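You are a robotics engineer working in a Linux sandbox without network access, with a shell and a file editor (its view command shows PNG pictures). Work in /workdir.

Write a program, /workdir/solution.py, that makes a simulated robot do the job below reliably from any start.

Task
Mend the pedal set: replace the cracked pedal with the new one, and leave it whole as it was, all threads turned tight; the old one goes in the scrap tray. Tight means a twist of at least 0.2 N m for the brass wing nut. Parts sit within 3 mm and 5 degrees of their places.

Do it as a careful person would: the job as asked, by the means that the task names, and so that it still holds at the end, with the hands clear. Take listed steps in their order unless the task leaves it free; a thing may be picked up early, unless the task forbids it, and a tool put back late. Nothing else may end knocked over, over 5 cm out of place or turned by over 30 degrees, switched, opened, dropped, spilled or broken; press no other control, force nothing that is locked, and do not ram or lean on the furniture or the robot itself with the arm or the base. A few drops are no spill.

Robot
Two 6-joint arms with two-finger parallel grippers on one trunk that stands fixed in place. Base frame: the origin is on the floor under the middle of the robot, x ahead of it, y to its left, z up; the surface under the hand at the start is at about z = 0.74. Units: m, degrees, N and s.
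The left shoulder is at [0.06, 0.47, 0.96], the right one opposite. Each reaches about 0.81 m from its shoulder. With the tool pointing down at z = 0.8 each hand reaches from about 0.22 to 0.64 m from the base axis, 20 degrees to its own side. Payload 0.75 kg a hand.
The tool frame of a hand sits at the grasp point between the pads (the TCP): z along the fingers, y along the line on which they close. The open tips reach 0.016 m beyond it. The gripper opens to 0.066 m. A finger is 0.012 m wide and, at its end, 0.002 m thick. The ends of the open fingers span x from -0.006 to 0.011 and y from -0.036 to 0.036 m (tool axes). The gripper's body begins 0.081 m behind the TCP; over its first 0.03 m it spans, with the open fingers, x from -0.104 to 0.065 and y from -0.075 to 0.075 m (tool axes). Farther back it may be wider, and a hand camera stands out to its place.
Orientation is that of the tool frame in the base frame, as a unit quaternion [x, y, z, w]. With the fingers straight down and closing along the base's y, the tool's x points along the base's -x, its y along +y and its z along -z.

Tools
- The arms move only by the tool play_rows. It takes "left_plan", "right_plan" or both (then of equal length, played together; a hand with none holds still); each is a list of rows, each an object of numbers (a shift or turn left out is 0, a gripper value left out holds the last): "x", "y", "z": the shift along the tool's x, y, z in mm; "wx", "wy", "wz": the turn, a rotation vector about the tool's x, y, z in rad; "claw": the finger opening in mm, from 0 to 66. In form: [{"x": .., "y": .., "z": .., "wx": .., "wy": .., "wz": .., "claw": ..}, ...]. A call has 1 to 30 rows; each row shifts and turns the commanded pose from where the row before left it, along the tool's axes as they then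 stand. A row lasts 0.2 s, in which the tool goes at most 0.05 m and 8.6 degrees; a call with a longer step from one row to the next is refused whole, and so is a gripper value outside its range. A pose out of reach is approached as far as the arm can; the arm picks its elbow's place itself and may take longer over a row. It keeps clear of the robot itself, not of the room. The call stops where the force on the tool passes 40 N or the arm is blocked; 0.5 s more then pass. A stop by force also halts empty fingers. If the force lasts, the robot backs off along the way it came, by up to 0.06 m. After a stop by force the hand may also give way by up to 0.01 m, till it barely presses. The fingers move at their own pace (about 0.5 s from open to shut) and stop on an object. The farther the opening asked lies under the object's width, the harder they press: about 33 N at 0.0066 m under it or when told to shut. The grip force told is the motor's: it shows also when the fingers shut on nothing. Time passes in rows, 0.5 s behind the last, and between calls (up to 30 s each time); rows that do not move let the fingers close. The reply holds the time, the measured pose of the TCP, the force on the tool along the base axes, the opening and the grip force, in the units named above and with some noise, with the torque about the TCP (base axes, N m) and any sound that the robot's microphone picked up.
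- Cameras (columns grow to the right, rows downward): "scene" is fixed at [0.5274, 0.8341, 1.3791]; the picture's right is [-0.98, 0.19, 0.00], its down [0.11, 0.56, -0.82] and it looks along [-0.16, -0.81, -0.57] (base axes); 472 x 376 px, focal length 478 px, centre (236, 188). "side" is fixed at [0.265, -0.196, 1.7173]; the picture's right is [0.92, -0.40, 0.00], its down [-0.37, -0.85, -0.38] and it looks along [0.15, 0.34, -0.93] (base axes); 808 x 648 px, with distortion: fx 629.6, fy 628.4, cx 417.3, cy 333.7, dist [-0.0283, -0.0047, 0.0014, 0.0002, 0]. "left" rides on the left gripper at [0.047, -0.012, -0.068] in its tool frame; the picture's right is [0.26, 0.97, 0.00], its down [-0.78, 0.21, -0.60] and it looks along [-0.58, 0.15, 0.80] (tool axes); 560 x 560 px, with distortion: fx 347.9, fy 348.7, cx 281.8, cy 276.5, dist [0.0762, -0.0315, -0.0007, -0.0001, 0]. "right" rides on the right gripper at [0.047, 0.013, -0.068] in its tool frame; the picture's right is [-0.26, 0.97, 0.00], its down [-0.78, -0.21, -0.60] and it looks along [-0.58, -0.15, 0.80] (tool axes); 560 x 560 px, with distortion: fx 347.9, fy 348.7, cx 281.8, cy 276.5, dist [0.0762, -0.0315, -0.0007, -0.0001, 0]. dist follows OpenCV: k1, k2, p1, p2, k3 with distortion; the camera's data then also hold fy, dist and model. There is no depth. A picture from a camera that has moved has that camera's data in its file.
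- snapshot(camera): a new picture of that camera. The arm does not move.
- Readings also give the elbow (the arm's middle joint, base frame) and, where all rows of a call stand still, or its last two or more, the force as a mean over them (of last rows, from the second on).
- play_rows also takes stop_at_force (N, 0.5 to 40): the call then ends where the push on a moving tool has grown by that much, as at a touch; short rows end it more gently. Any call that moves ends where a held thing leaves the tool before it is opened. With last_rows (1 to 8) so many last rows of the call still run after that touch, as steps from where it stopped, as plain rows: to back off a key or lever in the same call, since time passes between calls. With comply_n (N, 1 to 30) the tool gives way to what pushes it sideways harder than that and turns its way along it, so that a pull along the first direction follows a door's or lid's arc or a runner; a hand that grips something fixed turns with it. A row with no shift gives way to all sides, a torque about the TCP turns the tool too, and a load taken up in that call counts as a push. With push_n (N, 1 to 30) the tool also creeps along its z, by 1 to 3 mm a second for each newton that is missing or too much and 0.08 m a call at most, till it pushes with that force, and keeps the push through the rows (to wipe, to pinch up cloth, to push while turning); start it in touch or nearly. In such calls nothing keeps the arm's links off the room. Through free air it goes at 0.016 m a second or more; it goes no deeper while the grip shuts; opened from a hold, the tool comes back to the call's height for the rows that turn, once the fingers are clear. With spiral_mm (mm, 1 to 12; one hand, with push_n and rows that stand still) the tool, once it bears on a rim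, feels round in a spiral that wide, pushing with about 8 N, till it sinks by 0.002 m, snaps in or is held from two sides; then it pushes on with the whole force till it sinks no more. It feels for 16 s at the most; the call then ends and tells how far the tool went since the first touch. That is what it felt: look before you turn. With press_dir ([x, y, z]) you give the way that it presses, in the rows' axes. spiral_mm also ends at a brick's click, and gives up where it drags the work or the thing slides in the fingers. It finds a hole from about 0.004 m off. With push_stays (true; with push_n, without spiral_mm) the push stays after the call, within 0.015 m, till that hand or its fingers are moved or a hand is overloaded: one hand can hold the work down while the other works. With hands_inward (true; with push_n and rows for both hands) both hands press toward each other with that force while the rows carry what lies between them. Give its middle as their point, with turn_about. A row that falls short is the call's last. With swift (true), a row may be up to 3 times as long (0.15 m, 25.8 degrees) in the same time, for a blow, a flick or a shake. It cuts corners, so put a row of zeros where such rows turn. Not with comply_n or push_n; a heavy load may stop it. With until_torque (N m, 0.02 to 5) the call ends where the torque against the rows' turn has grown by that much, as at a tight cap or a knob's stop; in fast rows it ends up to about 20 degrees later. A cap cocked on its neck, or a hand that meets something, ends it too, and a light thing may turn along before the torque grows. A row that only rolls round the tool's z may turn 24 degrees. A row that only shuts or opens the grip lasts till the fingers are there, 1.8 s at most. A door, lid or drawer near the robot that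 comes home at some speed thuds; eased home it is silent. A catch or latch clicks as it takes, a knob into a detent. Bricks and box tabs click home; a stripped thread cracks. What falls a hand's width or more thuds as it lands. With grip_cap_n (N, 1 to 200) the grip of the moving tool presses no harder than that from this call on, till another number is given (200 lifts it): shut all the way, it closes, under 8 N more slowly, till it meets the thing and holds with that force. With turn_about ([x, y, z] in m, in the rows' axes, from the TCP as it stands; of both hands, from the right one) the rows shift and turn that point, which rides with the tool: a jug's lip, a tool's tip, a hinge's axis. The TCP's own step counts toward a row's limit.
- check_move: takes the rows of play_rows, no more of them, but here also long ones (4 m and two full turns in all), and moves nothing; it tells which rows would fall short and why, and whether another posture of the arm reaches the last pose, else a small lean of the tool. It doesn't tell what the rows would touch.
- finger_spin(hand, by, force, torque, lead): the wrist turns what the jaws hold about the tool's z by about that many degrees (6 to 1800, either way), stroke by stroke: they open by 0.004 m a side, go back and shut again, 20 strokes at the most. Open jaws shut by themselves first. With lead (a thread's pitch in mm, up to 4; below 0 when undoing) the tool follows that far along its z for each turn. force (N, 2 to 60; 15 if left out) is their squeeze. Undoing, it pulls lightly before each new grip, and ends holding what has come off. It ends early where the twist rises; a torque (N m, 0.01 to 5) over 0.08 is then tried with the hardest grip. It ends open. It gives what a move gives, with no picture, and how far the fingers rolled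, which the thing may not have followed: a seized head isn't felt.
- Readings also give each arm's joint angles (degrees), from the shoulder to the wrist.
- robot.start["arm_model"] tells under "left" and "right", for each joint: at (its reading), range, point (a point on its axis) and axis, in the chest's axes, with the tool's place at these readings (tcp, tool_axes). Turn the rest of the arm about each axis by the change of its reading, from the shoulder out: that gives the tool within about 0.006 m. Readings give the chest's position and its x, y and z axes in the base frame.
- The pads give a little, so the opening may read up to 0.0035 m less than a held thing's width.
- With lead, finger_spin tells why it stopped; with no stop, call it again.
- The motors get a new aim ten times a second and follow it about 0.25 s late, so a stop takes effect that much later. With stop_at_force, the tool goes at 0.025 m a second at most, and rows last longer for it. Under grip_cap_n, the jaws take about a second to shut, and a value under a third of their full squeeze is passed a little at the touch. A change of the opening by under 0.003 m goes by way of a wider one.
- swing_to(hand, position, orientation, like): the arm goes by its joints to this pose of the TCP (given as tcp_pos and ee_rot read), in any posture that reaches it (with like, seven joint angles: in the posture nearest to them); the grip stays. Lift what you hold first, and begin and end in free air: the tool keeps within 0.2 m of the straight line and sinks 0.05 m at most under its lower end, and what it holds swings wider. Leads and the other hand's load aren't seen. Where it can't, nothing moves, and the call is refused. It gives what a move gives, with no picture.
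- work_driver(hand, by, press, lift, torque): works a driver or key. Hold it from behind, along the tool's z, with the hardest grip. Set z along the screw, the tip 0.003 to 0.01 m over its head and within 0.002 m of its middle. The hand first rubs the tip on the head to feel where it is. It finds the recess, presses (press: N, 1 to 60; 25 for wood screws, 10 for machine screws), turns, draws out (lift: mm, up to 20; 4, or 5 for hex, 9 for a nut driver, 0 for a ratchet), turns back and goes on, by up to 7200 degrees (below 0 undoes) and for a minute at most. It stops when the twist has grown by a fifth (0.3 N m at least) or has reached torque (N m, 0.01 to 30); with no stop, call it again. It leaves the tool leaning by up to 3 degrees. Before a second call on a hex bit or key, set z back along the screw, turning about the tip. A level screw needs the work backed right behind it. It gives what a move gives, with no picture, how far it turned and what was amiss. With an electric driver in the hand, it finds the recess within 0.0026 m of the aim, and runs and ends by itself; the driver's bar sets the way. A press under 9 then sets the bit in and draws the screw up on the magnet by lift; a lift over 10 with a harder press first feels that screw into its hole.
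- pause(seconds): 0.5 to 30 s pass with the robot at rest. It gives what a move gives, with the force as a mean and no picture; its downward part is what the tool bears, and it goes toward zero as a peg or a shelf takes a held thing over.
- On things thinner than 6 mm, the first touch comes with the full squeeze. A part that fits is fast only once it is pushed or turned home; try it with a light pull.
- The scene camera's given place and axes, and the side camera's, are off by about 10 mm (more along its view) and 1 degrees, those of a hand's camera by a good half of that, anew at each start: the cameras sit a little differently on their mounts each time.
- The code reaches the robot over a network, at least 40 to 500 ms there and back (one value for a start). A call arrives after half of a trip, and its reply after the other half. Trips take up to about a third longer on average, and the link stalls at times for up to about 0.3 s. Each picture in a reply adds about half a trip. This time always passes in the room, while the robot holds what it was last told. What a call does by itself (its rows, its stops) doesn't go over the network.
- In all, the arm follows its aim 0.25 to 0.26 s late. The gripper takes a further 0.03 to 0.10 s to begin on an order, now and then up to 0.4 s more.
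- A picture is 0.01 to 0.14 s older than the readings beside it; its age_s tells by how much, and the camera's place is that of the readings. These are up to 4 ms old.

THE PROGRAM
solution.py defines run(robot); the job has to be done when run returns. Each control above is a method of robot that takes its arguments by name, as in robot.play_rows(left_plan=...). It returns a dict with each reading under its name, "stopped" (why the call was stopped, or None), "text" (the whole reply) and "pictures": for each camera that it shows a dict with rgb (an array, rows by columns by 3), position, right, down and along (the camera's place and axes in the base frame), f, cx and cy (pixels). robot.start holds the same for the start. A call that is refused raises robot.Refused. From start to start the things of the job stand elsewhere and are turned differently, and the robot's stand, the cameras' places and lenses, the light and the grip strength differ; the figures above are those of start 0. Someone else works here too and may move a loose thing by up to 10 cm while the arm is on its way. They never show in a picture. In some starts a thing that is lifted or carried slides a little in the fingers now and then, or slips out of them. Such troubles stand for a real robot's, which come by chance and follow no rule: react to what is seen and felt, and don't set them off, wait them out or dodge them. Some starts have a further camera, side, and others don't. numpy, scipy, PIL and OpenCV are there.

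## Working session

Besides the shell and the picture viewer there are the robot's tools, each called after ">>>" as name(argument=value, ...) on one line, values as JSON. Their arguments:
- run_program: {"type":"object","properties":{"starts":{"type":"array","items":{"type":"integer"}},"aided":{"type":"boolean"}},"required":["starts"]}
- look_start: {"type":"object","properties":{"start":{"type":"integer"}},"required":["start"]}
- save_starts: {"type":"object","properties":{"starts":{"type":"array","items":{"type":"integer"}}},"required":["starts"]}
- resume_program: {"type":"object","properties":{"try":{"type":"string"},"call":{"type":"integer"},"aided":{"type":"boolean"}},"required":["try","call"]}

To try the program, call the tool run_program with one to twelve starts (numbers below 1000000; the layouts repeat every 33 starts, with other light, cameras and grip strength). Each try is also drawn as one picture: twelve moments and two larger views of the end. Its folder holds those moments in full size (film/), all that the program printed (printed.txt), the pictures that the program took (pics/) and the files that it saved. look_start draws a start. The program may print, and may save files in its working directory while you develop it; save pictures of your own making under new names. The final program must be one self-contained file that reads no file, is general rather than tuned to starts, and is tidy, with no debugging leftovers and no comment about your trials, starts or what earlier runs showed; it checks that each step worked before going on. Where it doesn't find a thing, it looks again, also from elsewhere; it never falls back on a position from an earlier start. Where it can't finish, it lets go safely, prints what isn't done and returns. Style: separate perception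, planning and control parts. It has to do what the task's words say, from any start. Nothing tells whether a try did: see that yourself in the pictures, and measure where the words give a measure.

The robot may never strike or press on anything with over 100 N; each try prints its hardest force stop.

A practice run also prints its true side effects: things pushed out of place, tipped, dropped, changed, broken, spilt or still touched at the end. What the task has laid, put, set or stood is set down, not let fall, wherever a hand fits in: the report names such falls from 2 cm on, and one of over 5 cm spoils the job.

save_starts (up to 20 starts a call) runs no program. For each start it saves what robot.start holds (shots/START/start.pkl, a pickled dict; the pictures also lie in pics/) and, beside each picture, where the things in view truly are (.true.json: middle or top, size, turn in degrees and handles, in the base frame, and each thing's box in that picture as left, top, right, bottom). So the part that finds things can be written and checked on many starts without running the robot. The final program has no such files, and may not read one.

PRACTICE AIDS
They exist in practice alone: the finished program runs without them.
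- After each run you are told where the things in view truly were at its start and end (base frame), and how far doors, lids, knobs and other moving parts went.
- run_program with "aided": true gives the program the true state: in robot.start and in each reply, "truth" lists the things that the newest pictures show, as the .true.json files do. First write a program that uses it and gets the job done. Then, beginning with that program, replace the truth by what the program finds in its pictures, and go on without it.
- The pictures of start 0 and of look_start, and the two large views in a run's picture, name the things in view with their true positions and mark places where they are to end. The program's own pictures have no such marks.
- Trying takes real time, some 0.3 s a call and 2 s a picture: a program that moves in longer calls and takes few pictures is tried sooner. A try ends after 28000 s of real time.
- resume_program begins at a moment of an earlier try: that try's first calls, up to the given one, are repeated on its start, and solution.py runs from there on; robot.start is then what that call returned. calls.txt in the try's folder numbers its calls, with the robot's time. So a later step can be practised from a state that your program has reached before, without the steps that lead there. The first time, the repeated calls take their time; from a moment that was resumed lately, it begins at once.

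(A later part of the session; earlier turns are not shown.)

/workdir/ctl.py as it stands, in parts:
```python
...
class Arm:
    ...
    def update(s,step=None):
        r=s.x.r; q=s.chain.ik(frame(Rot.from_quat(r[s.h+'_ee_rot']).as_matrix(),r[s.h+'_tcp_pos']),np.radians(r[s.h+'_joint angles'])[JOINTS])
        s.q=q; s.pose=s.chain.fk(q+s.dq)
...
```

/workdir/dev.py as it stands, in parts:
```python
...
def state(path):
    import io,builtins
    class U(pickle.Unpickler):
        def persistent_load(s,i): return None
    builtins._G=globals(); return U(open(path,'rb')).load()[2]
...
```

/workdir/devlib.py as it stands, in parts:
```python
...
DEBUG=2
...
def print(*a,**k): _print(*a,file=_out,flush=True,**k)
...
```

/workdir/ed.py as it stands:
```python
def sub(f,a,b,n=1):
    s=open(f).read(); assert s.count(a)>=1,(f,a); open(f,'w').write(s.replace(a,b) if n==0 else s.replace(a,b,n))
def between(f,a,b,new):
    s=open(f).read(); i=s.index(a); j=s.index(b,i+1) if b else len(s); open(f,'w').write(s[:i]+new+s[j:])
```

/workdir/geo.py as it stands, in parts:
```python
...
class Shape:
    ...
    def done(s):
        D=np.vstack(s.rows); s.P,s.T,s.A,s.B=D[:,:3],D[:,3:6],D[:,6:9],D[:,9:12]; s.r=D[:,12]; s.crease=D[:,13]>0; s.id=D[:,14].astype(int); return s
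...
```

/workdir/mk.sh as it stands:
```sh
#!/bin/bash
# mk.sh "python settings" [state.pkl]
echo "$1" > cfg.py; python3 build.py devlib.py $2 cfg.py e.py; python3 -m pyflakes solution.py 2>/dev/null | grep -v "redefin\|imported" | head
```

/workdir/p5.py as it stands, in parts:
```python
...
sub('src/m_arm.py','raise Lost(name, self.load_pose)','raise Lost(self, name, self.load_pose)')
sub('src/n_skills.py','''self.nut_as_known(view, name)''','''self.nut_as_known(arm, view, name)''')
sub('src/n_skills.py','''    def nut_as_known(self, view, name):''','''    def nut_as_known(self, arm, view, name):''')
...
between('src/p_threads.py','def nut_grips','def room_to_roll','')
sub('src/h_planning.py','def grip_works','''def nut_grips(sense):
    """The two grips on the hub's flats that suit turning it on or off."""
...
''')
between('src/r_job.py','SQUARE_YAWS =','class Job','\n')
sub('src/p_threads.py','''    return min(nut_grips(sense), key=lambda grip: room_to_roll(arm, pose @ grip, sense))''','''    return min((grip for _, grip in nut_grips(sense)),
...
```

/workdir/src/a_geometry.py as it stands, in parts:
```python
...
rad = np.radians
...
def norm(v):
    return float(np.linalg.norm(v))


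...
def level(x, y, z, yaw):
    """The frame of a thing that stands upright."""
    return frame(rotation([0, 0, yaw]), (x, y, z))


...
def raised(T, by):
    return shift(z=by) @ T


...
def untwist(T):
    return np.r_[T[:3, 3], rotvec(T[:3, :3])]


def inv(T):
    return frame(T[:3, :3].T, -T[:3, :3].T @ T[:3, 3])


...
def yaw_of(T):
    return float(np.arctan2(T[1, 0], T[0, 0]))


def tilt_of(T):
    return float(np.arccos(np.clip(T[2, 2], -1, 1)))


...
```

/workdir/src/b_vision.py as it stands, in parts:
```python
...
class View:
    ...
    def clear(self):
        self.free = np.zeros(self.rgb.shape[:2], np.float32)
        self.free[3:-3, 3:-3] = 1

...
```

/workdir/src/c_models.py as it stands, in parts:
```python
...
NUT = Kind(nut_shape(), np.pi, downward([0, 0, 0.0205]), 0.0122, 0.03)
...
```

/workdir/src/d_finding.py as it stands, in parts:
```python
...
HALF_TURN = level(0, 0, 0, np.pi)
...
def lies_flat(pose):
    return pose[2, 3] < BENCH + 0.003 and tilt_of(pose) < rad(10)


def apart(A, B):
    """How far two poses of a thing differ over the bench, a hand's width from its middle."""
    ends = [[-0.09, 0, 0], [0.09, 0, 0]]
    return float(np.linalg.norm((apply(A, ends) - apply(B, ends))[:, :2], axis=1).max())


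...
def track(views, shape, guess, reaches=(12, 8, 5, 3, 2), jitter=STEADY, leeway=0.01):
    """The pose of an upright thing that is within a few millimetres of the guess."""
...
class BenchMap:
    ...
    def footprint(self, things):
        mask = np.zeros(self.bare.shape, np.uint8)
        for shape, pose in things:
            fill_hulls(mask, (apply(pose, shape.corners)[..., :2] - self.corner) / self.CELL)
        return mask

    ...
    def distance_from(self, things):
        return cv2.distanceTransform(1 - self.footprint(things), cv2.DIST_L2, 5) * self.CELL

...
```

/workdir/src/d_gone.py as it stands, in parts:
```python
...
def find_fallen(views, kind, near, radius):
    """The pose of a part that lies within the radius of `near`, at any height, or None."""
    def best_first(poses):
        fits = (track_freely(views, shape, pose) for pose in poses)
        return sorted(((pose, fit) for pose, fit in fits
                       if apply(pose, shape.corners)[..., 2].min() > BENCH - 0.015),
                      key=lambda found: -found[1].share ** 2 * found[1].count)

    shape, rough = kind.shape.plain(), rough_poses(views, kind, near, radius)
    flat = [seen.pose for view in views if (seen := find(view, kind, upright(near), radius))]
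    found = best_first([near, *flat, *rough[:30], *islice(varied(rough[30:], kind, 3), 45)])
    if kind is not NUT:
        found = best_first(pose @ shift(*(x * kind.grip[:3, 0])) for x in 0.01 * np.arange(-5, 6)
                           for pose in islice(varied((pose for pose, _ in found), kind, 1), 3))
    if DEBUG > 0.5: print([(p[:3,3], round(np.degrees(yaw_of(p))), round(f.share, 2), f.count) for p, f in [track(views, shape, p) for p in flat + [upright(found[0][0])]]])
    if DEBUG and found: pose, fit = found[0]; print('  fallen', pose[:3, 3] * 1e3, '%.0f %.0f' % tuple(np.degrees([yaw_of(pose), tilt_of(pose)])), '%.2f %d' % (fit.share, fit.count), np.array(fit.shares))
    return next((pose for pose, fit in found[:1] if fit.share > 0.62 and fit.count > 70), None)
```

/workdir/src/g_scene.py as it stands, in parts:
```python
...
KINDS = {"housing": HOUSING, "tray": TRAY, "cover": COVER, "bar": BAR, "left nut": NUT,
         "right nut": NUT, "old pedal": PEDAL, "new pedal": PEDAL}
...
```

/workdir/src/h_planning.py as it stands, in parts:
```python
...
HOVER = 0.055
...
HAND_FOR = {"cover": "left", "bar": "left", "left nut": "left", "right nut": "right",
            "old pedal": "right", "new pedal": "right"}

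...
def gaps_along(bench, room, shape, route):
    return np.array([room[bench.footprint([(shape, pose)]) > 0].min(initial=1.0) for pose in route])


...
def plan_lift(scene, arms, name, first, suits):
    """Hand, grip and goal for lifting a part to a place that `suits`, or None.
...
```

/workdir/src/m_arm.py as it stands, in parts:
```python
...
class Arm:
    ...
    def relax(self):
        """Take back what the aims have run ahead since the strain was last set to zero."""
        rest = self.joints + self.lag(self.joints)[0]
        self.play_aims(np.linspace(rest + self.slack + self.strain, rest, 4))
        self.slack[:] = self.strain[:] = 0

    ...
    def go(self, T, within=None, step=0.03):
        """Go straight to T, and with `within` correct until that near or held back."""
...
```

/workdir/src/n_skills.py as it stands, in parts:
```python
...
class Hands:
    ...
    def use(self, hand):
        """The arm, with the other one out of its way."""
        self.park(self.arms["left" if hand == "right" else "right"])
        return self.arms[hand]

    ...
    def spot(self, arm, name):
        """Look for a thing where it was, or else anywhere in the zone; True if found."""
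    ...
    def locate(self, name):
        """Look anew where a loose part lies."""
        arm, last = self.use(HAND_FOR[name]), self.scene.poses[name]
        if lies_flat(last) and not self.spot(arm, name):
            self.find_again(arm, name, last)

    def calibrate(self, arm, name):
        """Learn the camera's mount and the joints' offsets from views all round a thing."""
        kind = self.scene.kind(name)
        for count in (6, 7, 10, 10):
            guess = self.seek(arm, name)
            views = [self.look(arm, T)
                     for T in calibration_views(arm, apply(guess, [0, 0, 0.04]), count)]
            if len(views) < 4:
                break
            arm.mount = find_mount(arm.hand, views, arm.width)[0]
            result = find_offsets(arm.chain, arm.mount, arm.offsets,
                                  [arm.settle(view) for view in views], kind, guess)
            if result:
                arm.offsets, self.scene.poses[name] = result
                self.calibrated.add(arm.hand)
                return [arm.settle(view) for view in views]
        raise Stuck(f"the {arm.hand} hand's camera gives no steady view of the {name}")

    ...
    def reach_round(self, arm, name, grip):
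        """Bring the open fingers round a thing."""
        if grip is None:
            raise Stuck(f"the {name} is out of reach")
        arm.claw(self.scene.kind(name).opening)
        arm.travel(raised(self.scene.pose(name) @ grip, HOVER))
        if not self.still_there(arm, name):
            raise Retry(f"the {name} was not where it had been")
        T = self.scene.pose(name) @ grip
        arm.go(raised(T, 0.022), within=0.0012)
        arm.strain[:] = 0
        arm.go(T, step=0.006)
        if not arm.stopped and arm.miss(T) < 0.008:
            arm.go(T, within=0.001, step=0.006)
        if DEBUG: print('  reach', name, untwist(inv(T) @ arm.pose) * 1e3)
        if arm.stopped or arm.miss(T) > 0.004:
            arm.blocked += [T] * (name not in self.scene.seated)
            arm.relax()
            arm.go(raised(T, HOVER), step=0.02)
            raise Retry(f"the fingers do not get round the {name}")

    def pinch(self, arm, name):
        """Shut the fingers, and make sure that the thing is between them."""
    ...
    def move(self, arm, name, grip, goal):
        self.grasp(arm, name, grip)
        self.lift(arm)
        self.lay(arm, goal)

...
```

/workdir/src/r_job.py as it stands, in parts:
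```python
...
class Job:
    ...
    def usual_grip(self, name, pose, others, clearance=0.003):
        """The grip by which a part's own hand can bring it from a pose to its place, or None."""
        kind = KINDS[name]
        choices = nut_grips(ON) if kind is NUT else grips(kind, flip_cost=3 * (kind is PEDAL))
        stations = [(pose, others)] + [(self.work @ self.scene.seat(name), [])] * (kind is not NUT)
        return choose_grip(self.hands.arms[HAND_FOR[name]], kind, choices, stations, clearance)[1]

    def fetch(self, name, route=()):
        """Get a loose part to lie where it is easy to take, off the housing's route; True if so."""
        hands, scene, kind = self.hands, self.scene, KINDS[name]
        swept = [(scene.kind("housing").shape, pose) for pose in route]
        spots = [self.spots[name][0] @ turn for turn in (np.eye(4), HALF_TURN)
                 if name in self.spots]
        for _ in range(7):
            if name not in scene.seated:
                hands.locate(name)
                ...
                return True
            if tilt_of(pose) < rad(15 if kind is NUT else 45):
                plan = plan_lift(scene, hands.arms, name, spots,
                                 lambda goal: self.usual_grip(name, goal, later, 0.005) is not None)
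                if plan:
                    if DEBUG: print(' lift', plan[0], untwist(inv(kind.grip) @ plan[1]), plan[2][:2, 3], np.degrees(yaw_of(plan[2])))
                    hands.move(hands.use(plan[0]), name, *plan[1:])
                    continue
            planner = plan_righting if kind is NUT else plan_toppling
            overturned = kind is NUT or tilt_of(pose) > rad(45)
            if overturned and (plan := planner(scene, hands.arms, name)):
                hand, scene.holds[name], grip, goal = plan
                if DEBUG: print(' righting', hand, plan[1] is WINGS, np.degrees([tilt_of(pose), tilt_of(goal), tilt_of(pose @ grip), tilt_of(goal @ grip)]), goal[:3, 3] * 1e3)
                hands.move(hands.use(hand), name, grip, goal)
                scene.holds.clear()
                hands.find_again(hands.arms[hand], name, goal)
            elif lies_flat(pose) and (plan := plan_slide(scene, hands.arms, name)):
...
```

View /workdir/v/m.png

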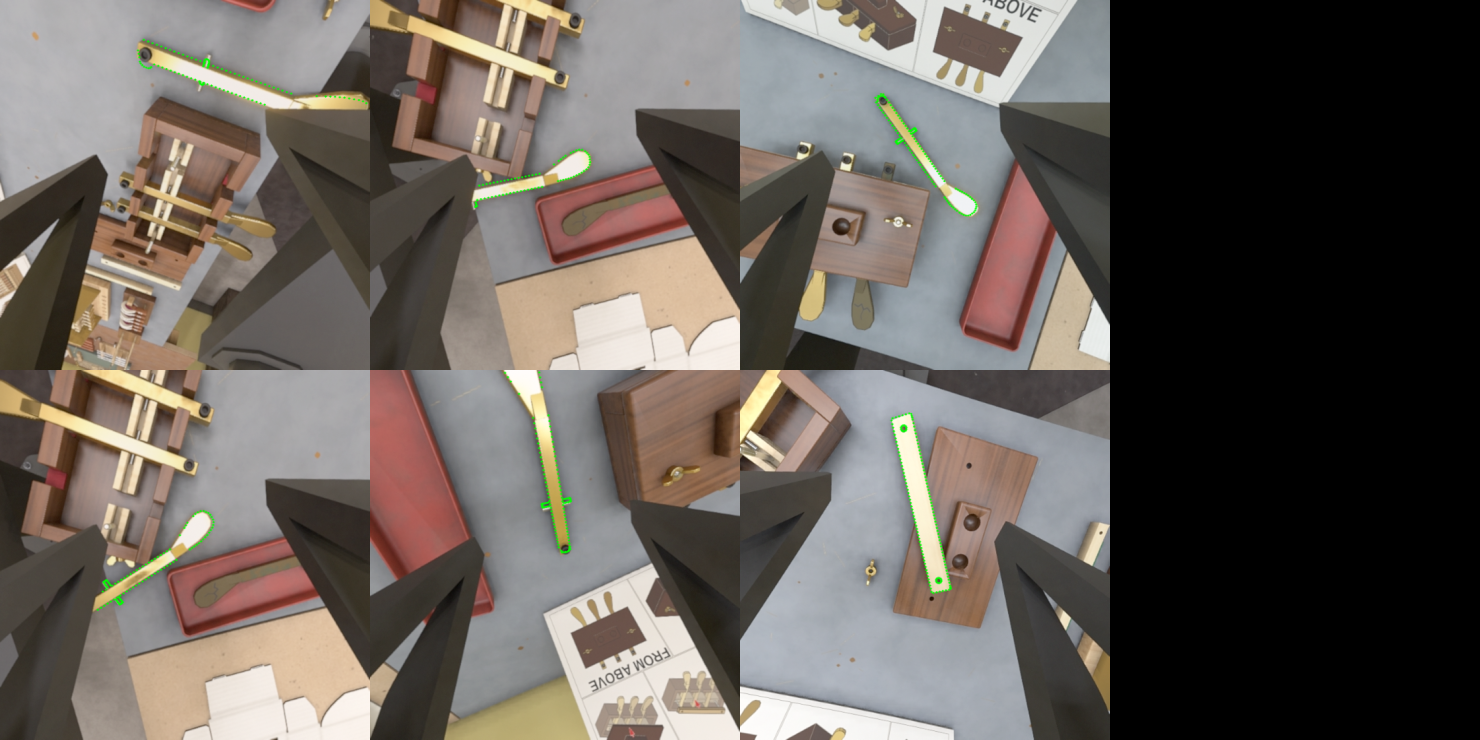

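```bash
cd /workdir; python3 - <<'E'
from ed import *
between('src/d_gone.py',"    if DEBUG > 0.5: print([(p[:3,3]",None,'''    if not found:
        return None
    pose, fit = found[0]
    if DEBUG: print('  fallen', pose[:3, 3] * 1e3, '%.0f %.0f' % tuple(np.degrees([yaw_of(pose), tilt_of(pose)])), '%.2f %d' % (fit.share, fit.count), np.array(fit.shares))
    for guess in flat if kind is not NUT else ():
        lying, other = track(views, shape, guess)
        if apart(lying, pose) < 0.012 and other.share > max(0.8 * fit.share, 0.55):
            if DEBUG: print('  flat %.2f' % other.share)
            return lying
    return pose if fit.share > 0.62 and fit.count > 70 else None

''')
sub('src/h_planning.py','''"old pedal": "right", "new pedal": "right"}''','''"old pedal": "right", "new pedal": "right", "tray": "right"}''')
sub('src/n_skills.py','''    def calibrate(self, arm, name):''','''    def neighbour_moved(self, name):
        """Look anew at the loose things near a part; True if one is no longer where it was."""
        poses = self.scene.poses
        before = {other: pose for other, pose in poses.items()
                  if other not in (name, "housing") and lies_flat(pose)
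                  and norm((pose - poses[name])[:2, 3]) < 0.26}
        for other in before:
            self.spot(self.use(HAND_FOR[other]), other)
        return any(norm((poses[other] - pose)[:2, 3]) > 0.008 for other, pose in before.items())

    def calibrate(self, arm, name):''')
sub('src/n_skills.py','''            arm.blocked += [T] * (name not in self.scene.seated)
            arm.relax()
            arm.go(raised(T, HOVER), step=0.02)
''','''            arm.relax()
            arm.go(raised(T, HOVER), step=0.02)
            if name not in self.scene.seated and not self.neighbour_moved(name):
                arm.blocked.append(T)
''')
between('src/r_job.py','    def fetch(self, name, route=()):','            planner = plan_righting','''    def own_spots(self, name):
        """The poses in which a part may lie on its spot, if it has one and that is free."""
        scene = self.scene
        spots = [self.spots[name][0] @ turn for turn in (np.eye(4), HALF_TURN)
                 if name in self.spots]
        room = scene.bench.distance_from(scene.things(name))
        return [spot for spot in spots if gaps_along(scene.bench, room, KINDS[name].shape, [spot])]

    def plan_move(self, name, swept, suits=lambda goal: True):
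        """Hand, grip and goal for lifting a part to where it is easy to take, or None."""
        things = self.scene.things(name) + swept
        return plan_lift(self.scene, self.hands.arms, name, self.own_spots(name), lambda goal:
                         self.usual_grip(name, goal, things, 0.005) is not None and suits(goal))

    def clear_way_to(self, name):
        """Lift away a neighbour that keeps the fingers from a part; True if that was done."""
        def free(*more):
            rest = [*scene.things(name, other), *more]
            return self.usual_grip(name, scene.poses[name], rest) is not None

        scene = self.scene
        for other, pose in scene.poses.items():
            if other not in (name, "housing", "tray") and lies_flat(pose) and free():
                plan = self.plan_move(other, [], lambda goal: free((KINDS[other].shape, goal)))
                if plan:
                    if DEBUG: print(' clear', other, plan[0], plan[2][:2, 3], np.degrees(yaw_of(plan[2])))
                    self.hands.move(self.hands.use(plan[0]), other, *plan[1:])
                    return True
        return False

    def fetch(self, name, route=()):
        """Get a loose part to lie where it is easy to take, off the housing's route; True if so."""
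        hands, scene, kind = self.hands, self.scene, KINDS[name]
        swept = [(scene.kind("housing").shape, pose) for pose in route]
        for _ in range(7):
            if name not in scene.seated:
                hands.locate(name)
            if name in scene.seated:
                return True
            pose, later = scene.poses[name], scene.things(name) + swept
            room = scene.bench.distance_from(swept)[scene.bench.footprint([(kind.shape, pose)]) > 0]
            if (lies_flat(pose) and room.min(initial=1) > 0.007
                    and self.usual_grip(name, pose, later) is not None):
                return True
            if not route and lies_flat(pose) and self.clear_way_to(name):
                continue
            if (tilt_of(pose) < rad(15 if kind is NUT else 45)
                    and (plan := self.plan_move(name, swept))):
                if DEBUG: print(' lift', plan[0], untwist(inv(kind.grip) @ plan[1]), plan[2][:2, 3], np.degrees(yaw_of(plan[2])))
                hands.move(hands.use(plan[0]), name, *plan[1:])
                continue
''')
E
grep -n "HAND_FOR" src/*.py | grep -v "HAND_FOR\[" ; grep -n "reach_round" src/*.py; cat devlib.py | head -60; grep -n "CHECKPOINT 9" runs/042_start150/trace.txt
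```

```text
src/h_planning.py:12:HAND_FOR = {"cover": "left", "bar": "left", "left nut": "left", "right nut": "right",
src/n_skills.py:243:    def reach_round(self, arm, name, grip):
src/n_skills.py:279:        self.reach_round(arm, name, grip)
src/p_threads.py:57:    hands.reach_round(arm, name, grip)
src/p_threads.py:91:    hands.reach_round(arm, name, grip)
# ---- dev only ----
import pickle,base64,zlib
np.set_printoptions(precision=2,suppress=True,linewidth=200)
class Spy:
    """counts calls, logs pictures"""
    def __init__(s,robot,n=0): s.robot=robot; s.start=robot.start; s.n=n; s.log=[]; s.last=robot.start; s.Refused=robot.Refused; s.truth={}; s.tag=''; s.note(robot.start)
    def note(s,r):
        new={}
        for t in r.get('truth') or []: new.setdefault(t['name'],[]).append(t)
        s.truth.update(new)
    def __getattr__(s,name):
        if name.startswith('__'): raise AttributeError(name)
        def f(**k):
            s.n+=1; r=getattr(s.robot,name)(**k); s.note(r)
            if name=='snapshot': s.log.append(dict(tag=s.tag,cam=k['camera'],pic=r['pictures'][k['camera']],n=s.n,truth=r.get('truth'),r={a:b for a,b in s.last.items() if a not in('pictures','text','truth')}))
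            elif 'left_tcp_pos' in r:
                s.last=r; x=s.extra()
                if x: print('  [%d]'%s.n,*x)
            return r
        return f
    def extra(s): return [l for l in s.last['text'].split('\n') if l.strip() and not l.startswith(('left_','right_','chest','t:','left joints','right joints','stops so far'))]
    def dump(s): pickle.dump(s.log,open('log.pkl','wb'))
    def T(s,name,k=0):
        t=s.truth[name][k]; return level(*t['centre'][:2],BENCH,rad(t['yaw']))
    def tell(s,*names):
        for n in names:
            for t in s.truth.get(n,[]): print('    truth',n,t.get('centre'),t.get('size'),t.get('yaw'),t.get('tilt'),t.get('foot_top_z'))
_look=Arm.look
def _logged(self):
    v=_look(self); self.robot.log[-1].update(joints=v.joints,width=v.width,offsets=self.offsets.copy(),mount=self.mount.copy(),tool=v.tool); return v
Arm.look=_logged
class _P(pickle.Pickler):
    def persistent_id(s,o): return 'robot' if isinstance(o,Spy) else None
    def reducer_override(s,o):
        if isinstance(o,type) and globals().get(o.__name__) is o and o.__module__==Spy.__module__: return (eval,('__import__("builtins")._G["%s"]'%o.__name__,))
        return NotImplemented
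class _U(pickle.Unpickler):
    def persistent_load(s,i): return s.spy
import builtins,io; builtins._G=globals()
def checkpoint(spy,state,name):
    with open(f'state_{name}.pkl','wb') as f: _P(f).dump((spy.n,spy.truth,state))
    print('CHECKPOINT',name,'call',spy.n)
def restore(spy):
    u=_U(io.BytesIO(zlib.decompress(base64.b64decode(STATE)))); u.spy=spy; spy.n,t,state=u.load(); t.update(spy.truth); spy.truth=t
    for A in state.hands.arms.values(): A.__dict__.setdefault('blocked',[])
    return state
def show(A,tag='',H=np.eye(4)):
    T=inv(H)@A.pose; print(tag,'p',T[:3,3]*1e3,'z',np.degrees(T[:2,2]),'yaw %.1f'%np.degrees(np.arctan2(-T[1,0],-T[0,0])),'F',A.force,'T',A.torque,'w',A.width)
DEBUG=2
_out=open('trace.txt','w'); _print=print
def print(*a,**k): _print(*a,file=_out,flush=True,**k)
def stages(robot,names,first=None):
    R=Spy(robot); import time
    try:
        J=restore(R) if 'STATE' in globals() else Job(R)
        for name,f in names:
            print('==',name,'call',R.n,'t %.0f'%R.last['t'],'cpu %.0f'%time.process_time()); R.tag=name; f(J)
            if name[0]!='_': checkpoint(R,J,name)
        _print('done',R.n,'t %.0f'%R.last['t'])
    except Exception as e:
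238:CHECKPOINT 9 call 507
```

```bash
cd /workdir; python3 - <<'E'
from ed import *
sub('src/r_job.py','''        scene = self.scene
        spots = [self.spots[name][0] @ turn for turn in (np.eye(4), HALF_TURN)
                 if name in self.spots]
        room = scene.bench.distance_from(scene.things(name))
        return [spot for spot in spots if gaps_along(scene.bench, room, KINDS[name].shape, [spot])]
''','''        bench = self.scene.bench
        spots = [self.spots[name][0] @ turn for turn in (np.eye(4), HALF_TURN)
                 if name in self.spots]
        gaps = gaps_along(bench, bench.distance_from(self.scene.things(name)), KINDS[name].shape,
                          spots)
        return [spot for spot, gap in zip(spots, gaps) if gap > 0]
''')
E
cat > t57.py <<'E'
from dev import *
import dev,time
dev.DEBUG=1
J=state('runs/042_start150/state_9.pkl'); S=J.scene
J.hands.move=lambda arm,name,grip,goal:(print('move',arm.hand,name,goal[:2,3],np.degrees(yaw_of(goal))),S.poses.__setitem__(name,goal))
J.hands.slide=lambda arm,name,grip,route:(print('slide',arm.hand,name,route[-1][:2,3]),S.poses.__setitem__(name,route[-1]))
J.hands.locate=lambda n:None; J.hands.use=lambda h:J.hands.arms[h]
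P=dict(S.poses)
for name,ch in [('bar',{'cover':level(.46,.264,.74,rad(178.7))}),('bar',{'bar':level(.43,.332,.74,rad(180))}),('bar',{'left nut':level(.385,.38,.74,0)}),('left nut',{'bar':level(.383,.378,.74,rad(180))}),('cover',{'bar':level(.43,.332,.74,rad(180))})]:
    S.poses.clear(); S.poses.update(P); S.poses.update(ch); t=time.time(); print(name,list(ch),J.fetch(name),'%.1f s'%(time.time()-t))
E
export OMP_NUM_THREADS=1; python3 t57.py > a2.out 2>&1 & python3 t56.py 0 > a0.out 2>&1; wait; cat a2.out a0.out; ./mk.sh "" runs/042_start150/state_9.pkl
```

```text
 clear cover left [0.407 0.244] 180.0
move left cover [0.407 0.244] 180.0
bar ['cover'] True 0.4 s
 clear cover left [0.543 0.172] -90.0
move left cover [0.543 0.172] -90.0
bar ['bar'] True 3.3 s
 lift left [-0.027  0.    -0.001  0.274 -0.     3.13 ] [0.447 0.348] 180.0
move left bar [0.447 0.348] 180.0
bar ['left nut'] True 0.2 s
left nut ['bar'] True 0.0 s
cover ['bar'] True 0.0 s
037_start27 478 new pedal  fallen [355.733 -82.378 736.151] -92 39 0.64 227 [0.673 0.636 0.606]
      25 s low 0.727
037_start27 805 new pedal  fallen [ 268.653 -148.778  734.514] 91 12 0.73 239 [0.653 0.711 0.802]
  flat 0.70
      26 s low 0.740
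042_start57 182 new pedal  fallen [580.659 -41.327 734.041] -35 1 0.76 323 [0.587 0.909 0.773]
  flat 0.62
      27 s low 0.740
```

```bash
cd /workdir; python3 - <<'E'
from ed import *
sub('src/d_gone.py','if apart(lying, pose) < 0.012 and other','if norm((lying - pose)[:2, 3]) < 0.012 and other')
E
./mk.sh "LAST=11" runs/042_start150/state_9.pkl
```

```text
(no output)
```

>>> resume_program(try="042_start150", call=507)

```text
start 150: the program ran to its end; ended at 931 s after 127 calls; force stops 0; side effects: none; picture: runs/043_start150/film.png
truly, at the start (base frame, m): pedal housing middle [0.556, 0.223, 0.783], turned -37.0 degrees; left pedal middle [0.485, 0.239, 0.779], turned -37.0 degrees; middle pedal middle [0.539, 0.199, 0.779], turned -37.0 degrees; new pedal middle [0.559, -0.013, 0.75], turned -80.0 degrees; housing cover middle [0.556, 0.223, 0.815], turned -37.0 degrees; brass wing nut middle [0.493, 0.293, 0.822], turned -37.0 degrees; brass wing nut middle [0.641, 0.183, 0.822], turned -37.0 degrees; cracked pedal middle [0.592, 0.16, 0.779], turned -37.0 degrees; brass scrap top [0.477, -0.252, 0.744], turned -90.0 degrees; felt hammer head middle [0.389, 0.515, 0.779], turned -90.0 degrees; felt hammer head middle [0.389, 0.547, 0.779], turned -90.0 degrees; hammer rest rail middle [0.482, 0.442, 0.748], turned -1.0 degrees; felt hammer head middle [0.389, 0.579, 0.779], turned -90.0 degrees; felt hammer head middle [0.389, 0.611, 0.779], turned -90.0 degrees; head rack middle [0.385, 0.595, 0.761], turned -90.0 degrees; felt hammer head middle [0.389, 0.643, 0.779], turned -90.0 degrees
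truly, at the end (base frame, m): pedal housing middle [0.355, 0.019, 0.783], turned -91.0 degrees; left pedal middle [0.327, 0.086, 0.779], turned -91.0 degrees; middle pedal middle [0.326, 0.019, 0.779], turned -91.0 degrees; new pedal middle [0.325, -0.047, 0.779], turned -91.0 degrees; housing cover middle [0.356, 0.018, 0.815], turned -91.0 degrees; brass wing nut middle [0.333, 0.408, 0.749], turned 90.0 degrees; brass wing nut middle [0.275, -0.169, 0.749], turned -90.0 degrees; cracked pedal middle [0.478, -0.251, 0.754], turned -90.0 degrees; brass scrap top [0.477, -0.252, 0.744], turned -90.0 degrees; white mailer left front ear middle [0.318, -0.514, 0.741], turned to -0.0 degrees (shut 90.0, open 0.0); white mailer left wall top middle [0.405, -0.475, 0.741], turned to 0.0 degrees (shut 90.0, open 0.0); white mailer left inner wall middle [0.405, -0.443, 0.741], turned to 0.0 degrees (shut 90.0, open 0.0); white mailer left outer wall middle [0.405, -0.507, 0.741], turned to -0.0 degrees (shut 90.0, open 0.0); white mailer front wall middle [0.317, -0.63, 0.741], turned to 0.0 degrees (shut 90.0, open 0.0); white mailer middle [0.405, -0.63, 0.741], turned -90.0 degrees; scrap tray middle [0.477, -0.252, 0.754], turned -90.0 degrees
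truly, parts that move: white mailer left front ear turns from 90 (shut) to 0 (open) degrees: -0 at the start, -0 to -0 on the way, -0 at the end; white mailer left wall top turns from 90 (shut) to 0 (open) degrees: 0 at the start, 0 to 0 on the way, 0 at the end; white mailer left inner wall turns from 90 (shut) to 0 (open) degrees: 0 at the start, 0 to 0 on the way, 0 at the end; white mailer left outer wall turns from 90 (shut) to 0 (open) degrees: -0 at the start, -0 to -0 on the way, -0 at the end; white mailer front wall turns from 90 (shut) to 0 (open) degrees: 0 at the start, 0 to 0 on the way, 0 at the end; white mailer left back ear turns from 90 (shut) to 0 (open) degrees: 0 at the start, 0 to 0 on the way, 0 at the end
done 634 t 931
```

```bash
cd /workdir; grep -v "track share\|held firm\|     at\|above" runs/043_start150/trace.txt | cut -c1-170 | head -50; python3 final.py; wc -l solution.py
```

```text
== put_in_bar call 507 t 768 cpu 2
 seek housing True (array([352.12,  22.12]), '-91.0', '0.81')
 seek bar True (array([384.69, 353.89]), '179.6', '1.00')
  recheck bar [-0.74 -0.06  1.49]
  reach bar [  0.23  -0.17 -13.1   -0.09   1.24   2.09]
 seek left nut True (array([327.51, 411.05]), '-89.9', '1.00')
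 seek cover True (array([460.76, 263.81]), '178.6', '1.00')
again: the fingers do not get round the bar
 seek housing True (array([352.01,  22.17]), '-90.9', '0.83')
 seek bar True (array([384.73, 353.6 ]), '179.7', '1.00')
 clear cover left [0.41 0.24] 180.0
  recheck cover [-0.31 -0.52 -1.47]
  reach cover [-0.29  0.34  0.68 -4.71 -5.19 -2.96]
  width 0.0417
  along near 0.86 83 far 0.65 42
   ease [-0.8  -0.94  8.04] [10.1 -5.5 -6.5]
  lay cover [-0.65  0.12  0.52 -0.05  3.71 -6.53] [ 1.8 -0.9  1. ]
 seek bar True (array([384.79, 354.45]), '179.7', '1.00')
  recheck bar [-0.8   0.27 -0.05]
  reach bar [ 0.06 -0.02  0.16  1.91 -0.05 -4.06]
  width 0.0229
  along near 1.00 87 far 0.80 64
   ends [-8.22 -6.76] [ 10.4 -13.6  -2.6]
   ends [-10.96 -10.31] [-6.3 10.5  0.8]
   down 26.1 [ 1.  -1.4  3.4]
   down 15.7 [ 0.7 -1.   3.3]
   down 5.0 [ 1.2 -2.2  3.4]
   down 0.6 [-0.2  0.1  5.8]
   home [-0.21  0.   -1.    0.45 -0.01 -0.76]
CHECKPOINT 10 call 595
== put_in_cover call 595 t 881 cpu 13
 seek housing True (array([352.87,  21.21]), '-90.9', '0.88')
 seek cover True (array([407.6 , 243.83]), '179.8', '0.96')
  recheck cover [-0.2  -0.34 -2.11]
  reach cover [ 0.2  -0.22 -0.1   0.99  1.02 -5.08]
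  width 0.042
  along near 0.87 86 far 0.67 44
   ease [ 0.72 -0.27  7.84] [ 8.8 -6.2 -6.8]
   ends [-5.75 -5.23] [ 10.5 -16.   -5.9]
   ends [-8.87 -8.42] [-11.   15.7  -2.1]
   down 11.1 [-0.3  0.7  2.8]
   down 0.2 [-5.7  9.6  0.8]
   home [-0.02  0.64  0.13 -0.45  0.65  0.84]
CHECKPOINT 11 call 634
unused ['_', 'run']
2771 lines; >100: 0 max 100
2770 solution.py
```

```bash
cd /workdir; cp solution.py final_v2.py; cp -r src src_bak9; grep -c DEBUG solution.py; head -30 solution.py
```

```text
0
"""Mends the pedal set: the cracked pedal goes in the scrap tray, the new one in its place.

The housing is first slid to where both hands reach it. Wing nuts, cover and bar come off, the
pedals are changed, the parts go back on, the nuts are turned tight, and the housing is slid back.

Perception fits outline models of the things to the pictures of the hand cameras, after finding
from those pictures how the cameras and joints truly sit. Planning chooses viewpoints, grips,
places on the bench and routes. Control moves the soft arms, and checks each step by eye or feel.
"""

from dataclasses import dataclass, replace
from functools import cache
from itertools import islice, product
from typing import NamedTuple

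import cv2
import numpy as np
from scipy.optimize import least_squares
from scipy.spatial.transform import Rotation

# ======================================================================================
# Geometry
# ======================================================================================

UP = np.array([0.0, 0.0, 1.0])
DOWN_AXES = np.diag([-1.0, 1.0, -1.0])
rad = np.radians


def unit(v):
```

>>> run_program(starts=[57,66,67,68,69,70,71,72,73,74,75,76], aided=false)

```text
start 57: the program ran to its end; ended at 2016 s after 1036 calls; force stops 0; side effects: none; picture: runs/044_start57/film.png
truly, at the start (base frame, m): pedal housing middle [0.438, 0.034, 0.783], turned -84.0 degrees; left pedal middle [0.402, 0.097, 0.779], turned -84.0 degrees; middle pedal middle [0.409, 0.031, 0.779], turned -84.0 degrees; new pedal middle [0.612, -0.03, 0.75], turned 11.0 degrees; housing cover middle [0.439, 0.034, 0.815], turned -84.0 degrees; brass wing nut middle [0.447, 0.128, 0.822], turned -84.0 degrees; brass wing nut middle [0.466, -0.055, 0.822], turned -84.0 degrees; cracked pedal middle [0.416, -0.035, 0.779], turned -84.0 degrees; brass scrap top [0.477, -0.252, 0.744], turned -90.0 degrees; hammer rest rail middle [0.482, 0.442, 0.748], turned -1.0 degrees; felt hammer head middle [0.389, 0.515, 0.779], turned -90.0 degrees; scrap tray middle [0.477, -0.252, 0.754], turned -90.0 degrees; felt hammer head middle [0.389, 0.547, 0.779], turned -90.0 degrees
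truly, at the end (base frame, m): pedal housing middle [0.438, 0.033, 0.783], turned -84.0 degrees; left pedal middle [0.401, 0.096, 0.779], turned -84.0 degrees; middle pedal middle [0.408, 0.029, 0.779], turned -83.0 degrees; new pedal middle [0.416, -0.037, 0.779], turned -83.0 degrees; housing cover middle [0.438, 0.033, 0.815], turned -84.0 degrees; brass wing nut middle [0.446, 0.127, 0.822], turned -165.0 degrees; brass wing nut middle [0.466, -0.056, 0.822], turned 116.0 degrees; cracked pedal middle [0.478, -0.252, 0.754], turned -90.0 degrees; brass scrap top [0.477, -0.252, 0.744], turned -90.0 degrees; felt hammer head middle [0.389, 0.515, 0.779], turned -90.0 degrees; felt hammer head middle [0.389, 0.547, 0.779], turned -90.0 degrees; white mailer left front ear middle [0.318, -0.514, 0.741], turned to -0.0 degrees (shut 90.0, open 0.0); white mailer left wall top middle [0.405, -0.475, 0.741], turned to 0.0 degrees (shut 90.0, open 0.0); white mailer left inner wall middle [0.405, -0.443, 0.741], turned to 0.0 degrees (shut 90.0, open 0.0); white mailer left outer wall middle [0.405, -0.507, 0.741], turned to -0.0 degrees (shut 90.0, open 0.0); head rack middle [0.385, 0.595, 0.761], turned -90.0 degrees
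truly, parts that move: white mailer left front ear turns from 90 (shut) to 0 (open) degrees: -0 at the start, -0 to -0 on the way, -0 at the end; white mailer left wall top turns from 90 (shut) to 0 (open) degrees: 0 at the start, 0 to 0 on the way, 0 at the end; white mailer left inner wall turns from 90 (shut) to 0 (open) degrees: 0 at the start, 0 to 0 on the way, 0 at the end; white mailer left outer wall turns from 90 (shut) to 0 (open) degrees: -0 at the start, -0 to -0 on the way, -0 at the end; white mailer front wall turns from 90 (shut) to 0 (open) degrees: 0 at the start, 0 to 0 on the way, 0 at the end; white mailer left back ear turns from 90 (shut) to 0 (open) degrees: 0 at the start, 0 to 0 on the way, 0 at the end
again: the cover is not where it should be
The pedal set is mended, and the cracked pedal is in the scrap tray.

start 66: the program ran to its end; ended at 1859 s after 1067 calls; force stops 0; side effects: none; picture: runs/044_start66/film.png
truly, at the start (base frame, m): pedal housing middle [0.452, 0.285, 0.783], turned -80.0 degrees; left pedal middle [0.411, 0.345, 0.779], turned -80.0 degrees; middle pedal middle [0.423, 0.28, 0.779], turned -80.0 degrees; new pedal middle [0.591, 0.002, 0.75], turned 20.0 degrees; housing cover middle [0.452, 0.285, 0.815], turned -80.0 degrees; brass wing nut middle [0.454, 0.379, 0.822], turned -80.0 degrees; brass wing nut middle [0.487, 0.198, 0.822], turned -80.0 degrees; cracked pedal middle [0.435, 0.215, 0.779], turned -80.0 degrees; brass scrap top [0.427, -0.202, 0.744], turned -90.0 degrees; felt hammer head middle [0.339, 0.565, 0.779], turned -90.0 degrees; hammer rest rail middle [0.432, 0.492, 0.748], turned -1.0 degrees; felt hammer head middle [0.339, 0.597, 0.779], turned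 -90.0 degrees; felt hammer head middle [0.339, 0.629, 0.779], turned -90.0 degrees; scrap tray middle [0.427, -0.202, 0.754], turned -90.0 degrees; felt hammer head middle [0.339, 0.661, 0.779], turned -90.0 degrees; head rack middle [0.335, 0.645, 0.761], turned -90.0 degrees
truly, at the end (base frame, m): pedal housing middle [0.453, 0.286, 0.783], turned -80.0 degrees; left pedal middle [0.412, 0.346, 0.779], turned -80.0 degrees; middle pedal middle [0.423, 0.281, 0.779], turned -80.0 degrees; new pedal middle [0.435, 0.216, 0.779], turned -80.0 degrees; housing cover middle [0.452, 0.285, 0.815], turned -80.0 degrees; brass wing nut middle [0.454, 0.38, 0.822], turned -174.0 degrees; brass wing nut middle [0.487, 0.199, 0.822], turned -53.0 degrees; cracked pedal middle [0.43, -0.201, 0.754], turned -90.0 degrees; brass scrap top [0.427, -0.202, 0.744], turned -90.0 degrees; felt hammer head middle [0.339, 0.565, 0.779], turned -90.0 degrees; felt hammer head middle [0.339, 0.597, 0.779], turned -90.0 degrees; white mailer left front ear middle [0.268, -0.464, 0.741], turned to -0.0 degrees (shut 90.0, open 0.0); felt hammer head middle [0.339, 0.629, 0.779], turned -90.0 degrees; white mailer left outer wall middle [0.355, -0.457, 0.741], turned to -0.0 degrees (shut 90.0, open 0.0); white mailer left wall top middle [0.355, -0.425, 0.741], turned to 0.0 degrees (shut 90.0, open 0.0); hammer rest rail middle [0.432, 0.492, 0.748], turned -1.0 degrees
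truly, parts that move: white mailer left front ear turns from 90 (shut) to 0 (open) degrees: -0 at the start, -0 to -0 on the way, -0 at the end; white mailer left outer wall turns from 90 (shut) to 0 (open) degrees: -0 at the start, -0 to -0 on the way, -0 at the end; white mailer left wall top turns from 90 (shut) to 0 (open) degrees: 0 at the start, 0 to 0 on the way, 0 at the end; white mailer left inner wall turns from 90 (shut) to 0 (open) degrees: 0 at the start, 0 to 0 on the way, 0 at the end; white mailer front wall turns from 90 (shut) to 0 (open) degrees: 0 at the start, 0 to 0 on the way, 0 at the end; white mailer left back ear turns from 90 (shut) to 0 (open) degrees: 0 at the start, 0 to 0 on the way, 0 at the end; white mailer left lid wing turns from 90 (shut) to 0 (open) degrees: 0 at the start, 0 to 0 on the way, 0 at the end
The pedal set is mended, and the cracked pedal is in the scrap tray.

start 67: the program ran to its end; ended at 1643 s after 938 calls; force stops 0; side effects: none; picture: runs/044_start67/film.png
truly, at the start (base frame, m): pedal housing middle [0.46, 0.134, 0.783], turned -148.0 degrees; left pedal middle [0.5, 0.195, 0.779], turned -148.0 degrees; middle pedal middle [0.444, 0.159, 0.779], turned -148.0 degrees; new pedal middle [0.476, -0.07, 0.75], turned 73.0 degrees; housing cover middle [0.46, 0.134, 0.815], turned -148.0 degrees; brass wing nut middle [0.547, 0.168, 0.822], turned -148.0 degrees; brass wing nut middle [0.392, 0.07, 0.822], turned -148.0 degrees; cracked pedal middle [0.388, 0.124, 0.779], turned -148.0 degrees; brass scrap top [0.427, -0.202, 0.744], turned -90.0 degrees; scrap tray middle [0.427, -0.202, 0.754], turned -90.0 degrees; hammer rest rail middle [0.432, 0.492, 0.748],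 turned -1.0 degrees; felt hammer head middle [0.339, 0.565, 0.779], turned -90.0 degrees; felt hammer head middle [0.339, 0.597, 0.779], turned -90.0 degrees; white mailer left inner wall middle [0.355, -0.393, 0.741], turned to 0.0 degrees (shut 90.0, open 0.0); leaflet middle [0.722, 0.072, 0.873], turned -88.0 degrees; felt hammer head middle [0.339, 0.629, 0.779], turned -90.0 degrees
truly, at the end (base frame, m): pedal housing middle [0.46, 0.134, 0.783], turned -148.0 degrees; left pedal middle [0.501, 0.195, 0.779], turned -148.0 degrees; middle pedal middle [0.445, 0.159, 0.779], turned -148.0 degrees; new pedal middle [0.389, 0.124, 0.779], turned -148.0 degrees; housing cover middle [0.46, 0.134, 0.815], turned -148.0 degrees; brass wing nut middle [0.548, 0.168, 0.822], turned 116.0 degrees; brass wing nut middle [0.392, 0.07, 0.822], turned -122.0 degrees; cracked pedal middle [0.426, -0.202, 0.754], turned -90.0 degrees; brass scrap top [0.427, -0.202, 0.744], turned -90.0 degrees; felt hammer head middle [0.339, 0.565, 0.779], turned -90.0 degrees; felt hammer head middle [0.339, 0.597, 0.779], turned -90.0 degrees; white mailer left front ear middle [0.268, -0.464, 0.741], turned to -0.0 degrees (shut 90.0, open 0.0); white mailer left outer wall middle [0.355, -0.457, 0.741], turned to -0.0 degrees (shut 90.0, open 0.0); white mailer left wall top middle [0.355, -0.425, 0.741], turned to 0.0 degrees (shut 90.0, open 0.0); felt hammer head middle [0.339, 0.629, 0.779], turned -90.0 degrees; white mailer left inner wall middle [0.355, -0.393, 0.741], turned to 0.0 degrees (shut 90.0, open 0.0)
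truly, parts that move: white mailer left inner wall turns from 90 (shut) to 0 (open) degrees: 0 at the start, 0 to 0 on the way, 0 at the end; white mailer left front ear turns from 90 (shut) to 0 (open) degrees: -0 at the start, -0 to -0 on the way, -0 at the end; white mailer left outer wall turns from 90 (shut) to 0 (open) degrees: -0 at the start, -0 to -0 on the way, -0 at the end; white mailer left wall top turns from 90 (shut) to 0 (open) degrees: 0 at the start, 0 to 0 on the way, 0 at the end; white mailer front wall turns from 90 (shut) to 0 (open) degrees: 0 at the start, 0 to 0 on the way, 0 at the end; white mailer left back ear turns from 90 (shut) to 0 (open) degrees: 0 at the start, 0 to 0 on the way, 0 at the end
The pedal set is mended, and the cracked pedal is in the scrap tray.

start 68: the program ran to its end; ended at 1720 s after 1099 calls; force stops 8, the hardest at 48 N; side effects: none; picture: runs/044_start68/film.png
truly, at the start (base frame, m): pedal housing middle [0.437, 0.146, 0.783], turned -125.0 degrees; left pedal middle [0.452, 0.217, 0.779], turned -125.0 degrees; middle pedal middle [0.413, 0.163, 0.779], turned -125.0 degrees; new pedal middle [0.453, -0.074, 0.75], turned -82.0 degrees; housing cover middle [0.438, 0.146, 0.815], turned -125.0 degrees; brass wing nut middle [0.505, 0.211, 0.822], turned -125.0 degrees; brass wing nut middle [0.399, 0.061, 0.822], turned -125.0 degrees; cracked pedal middle [0.375, 0.109, 0.779], turned -125.0 degrees; brass scrap top [0.427, -0.252, 0.744], turned -90.0 degrees; scrap tray middle [0.427, -0.252, 0.754], turned -90.0 degrees; hammer rest rail middle [0.432, 0.442, 0.748], turned -1.0 degrees; felt hammer head middle [0.339, 0.515, 0.779], turned -90.0 degrees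; felt hammer head middle [0.339, 0.547, 0.779], turned -90.0 degrees; felt hammer head middle [0.339, 0.579, 0.779], turned -90.0 degrees; leaflet middle [0.74, 0.013, 0.873], turned -85.0 degrees; felt hammer head middle [0.339, 0.611, 0.779], turned -90.0 degrees
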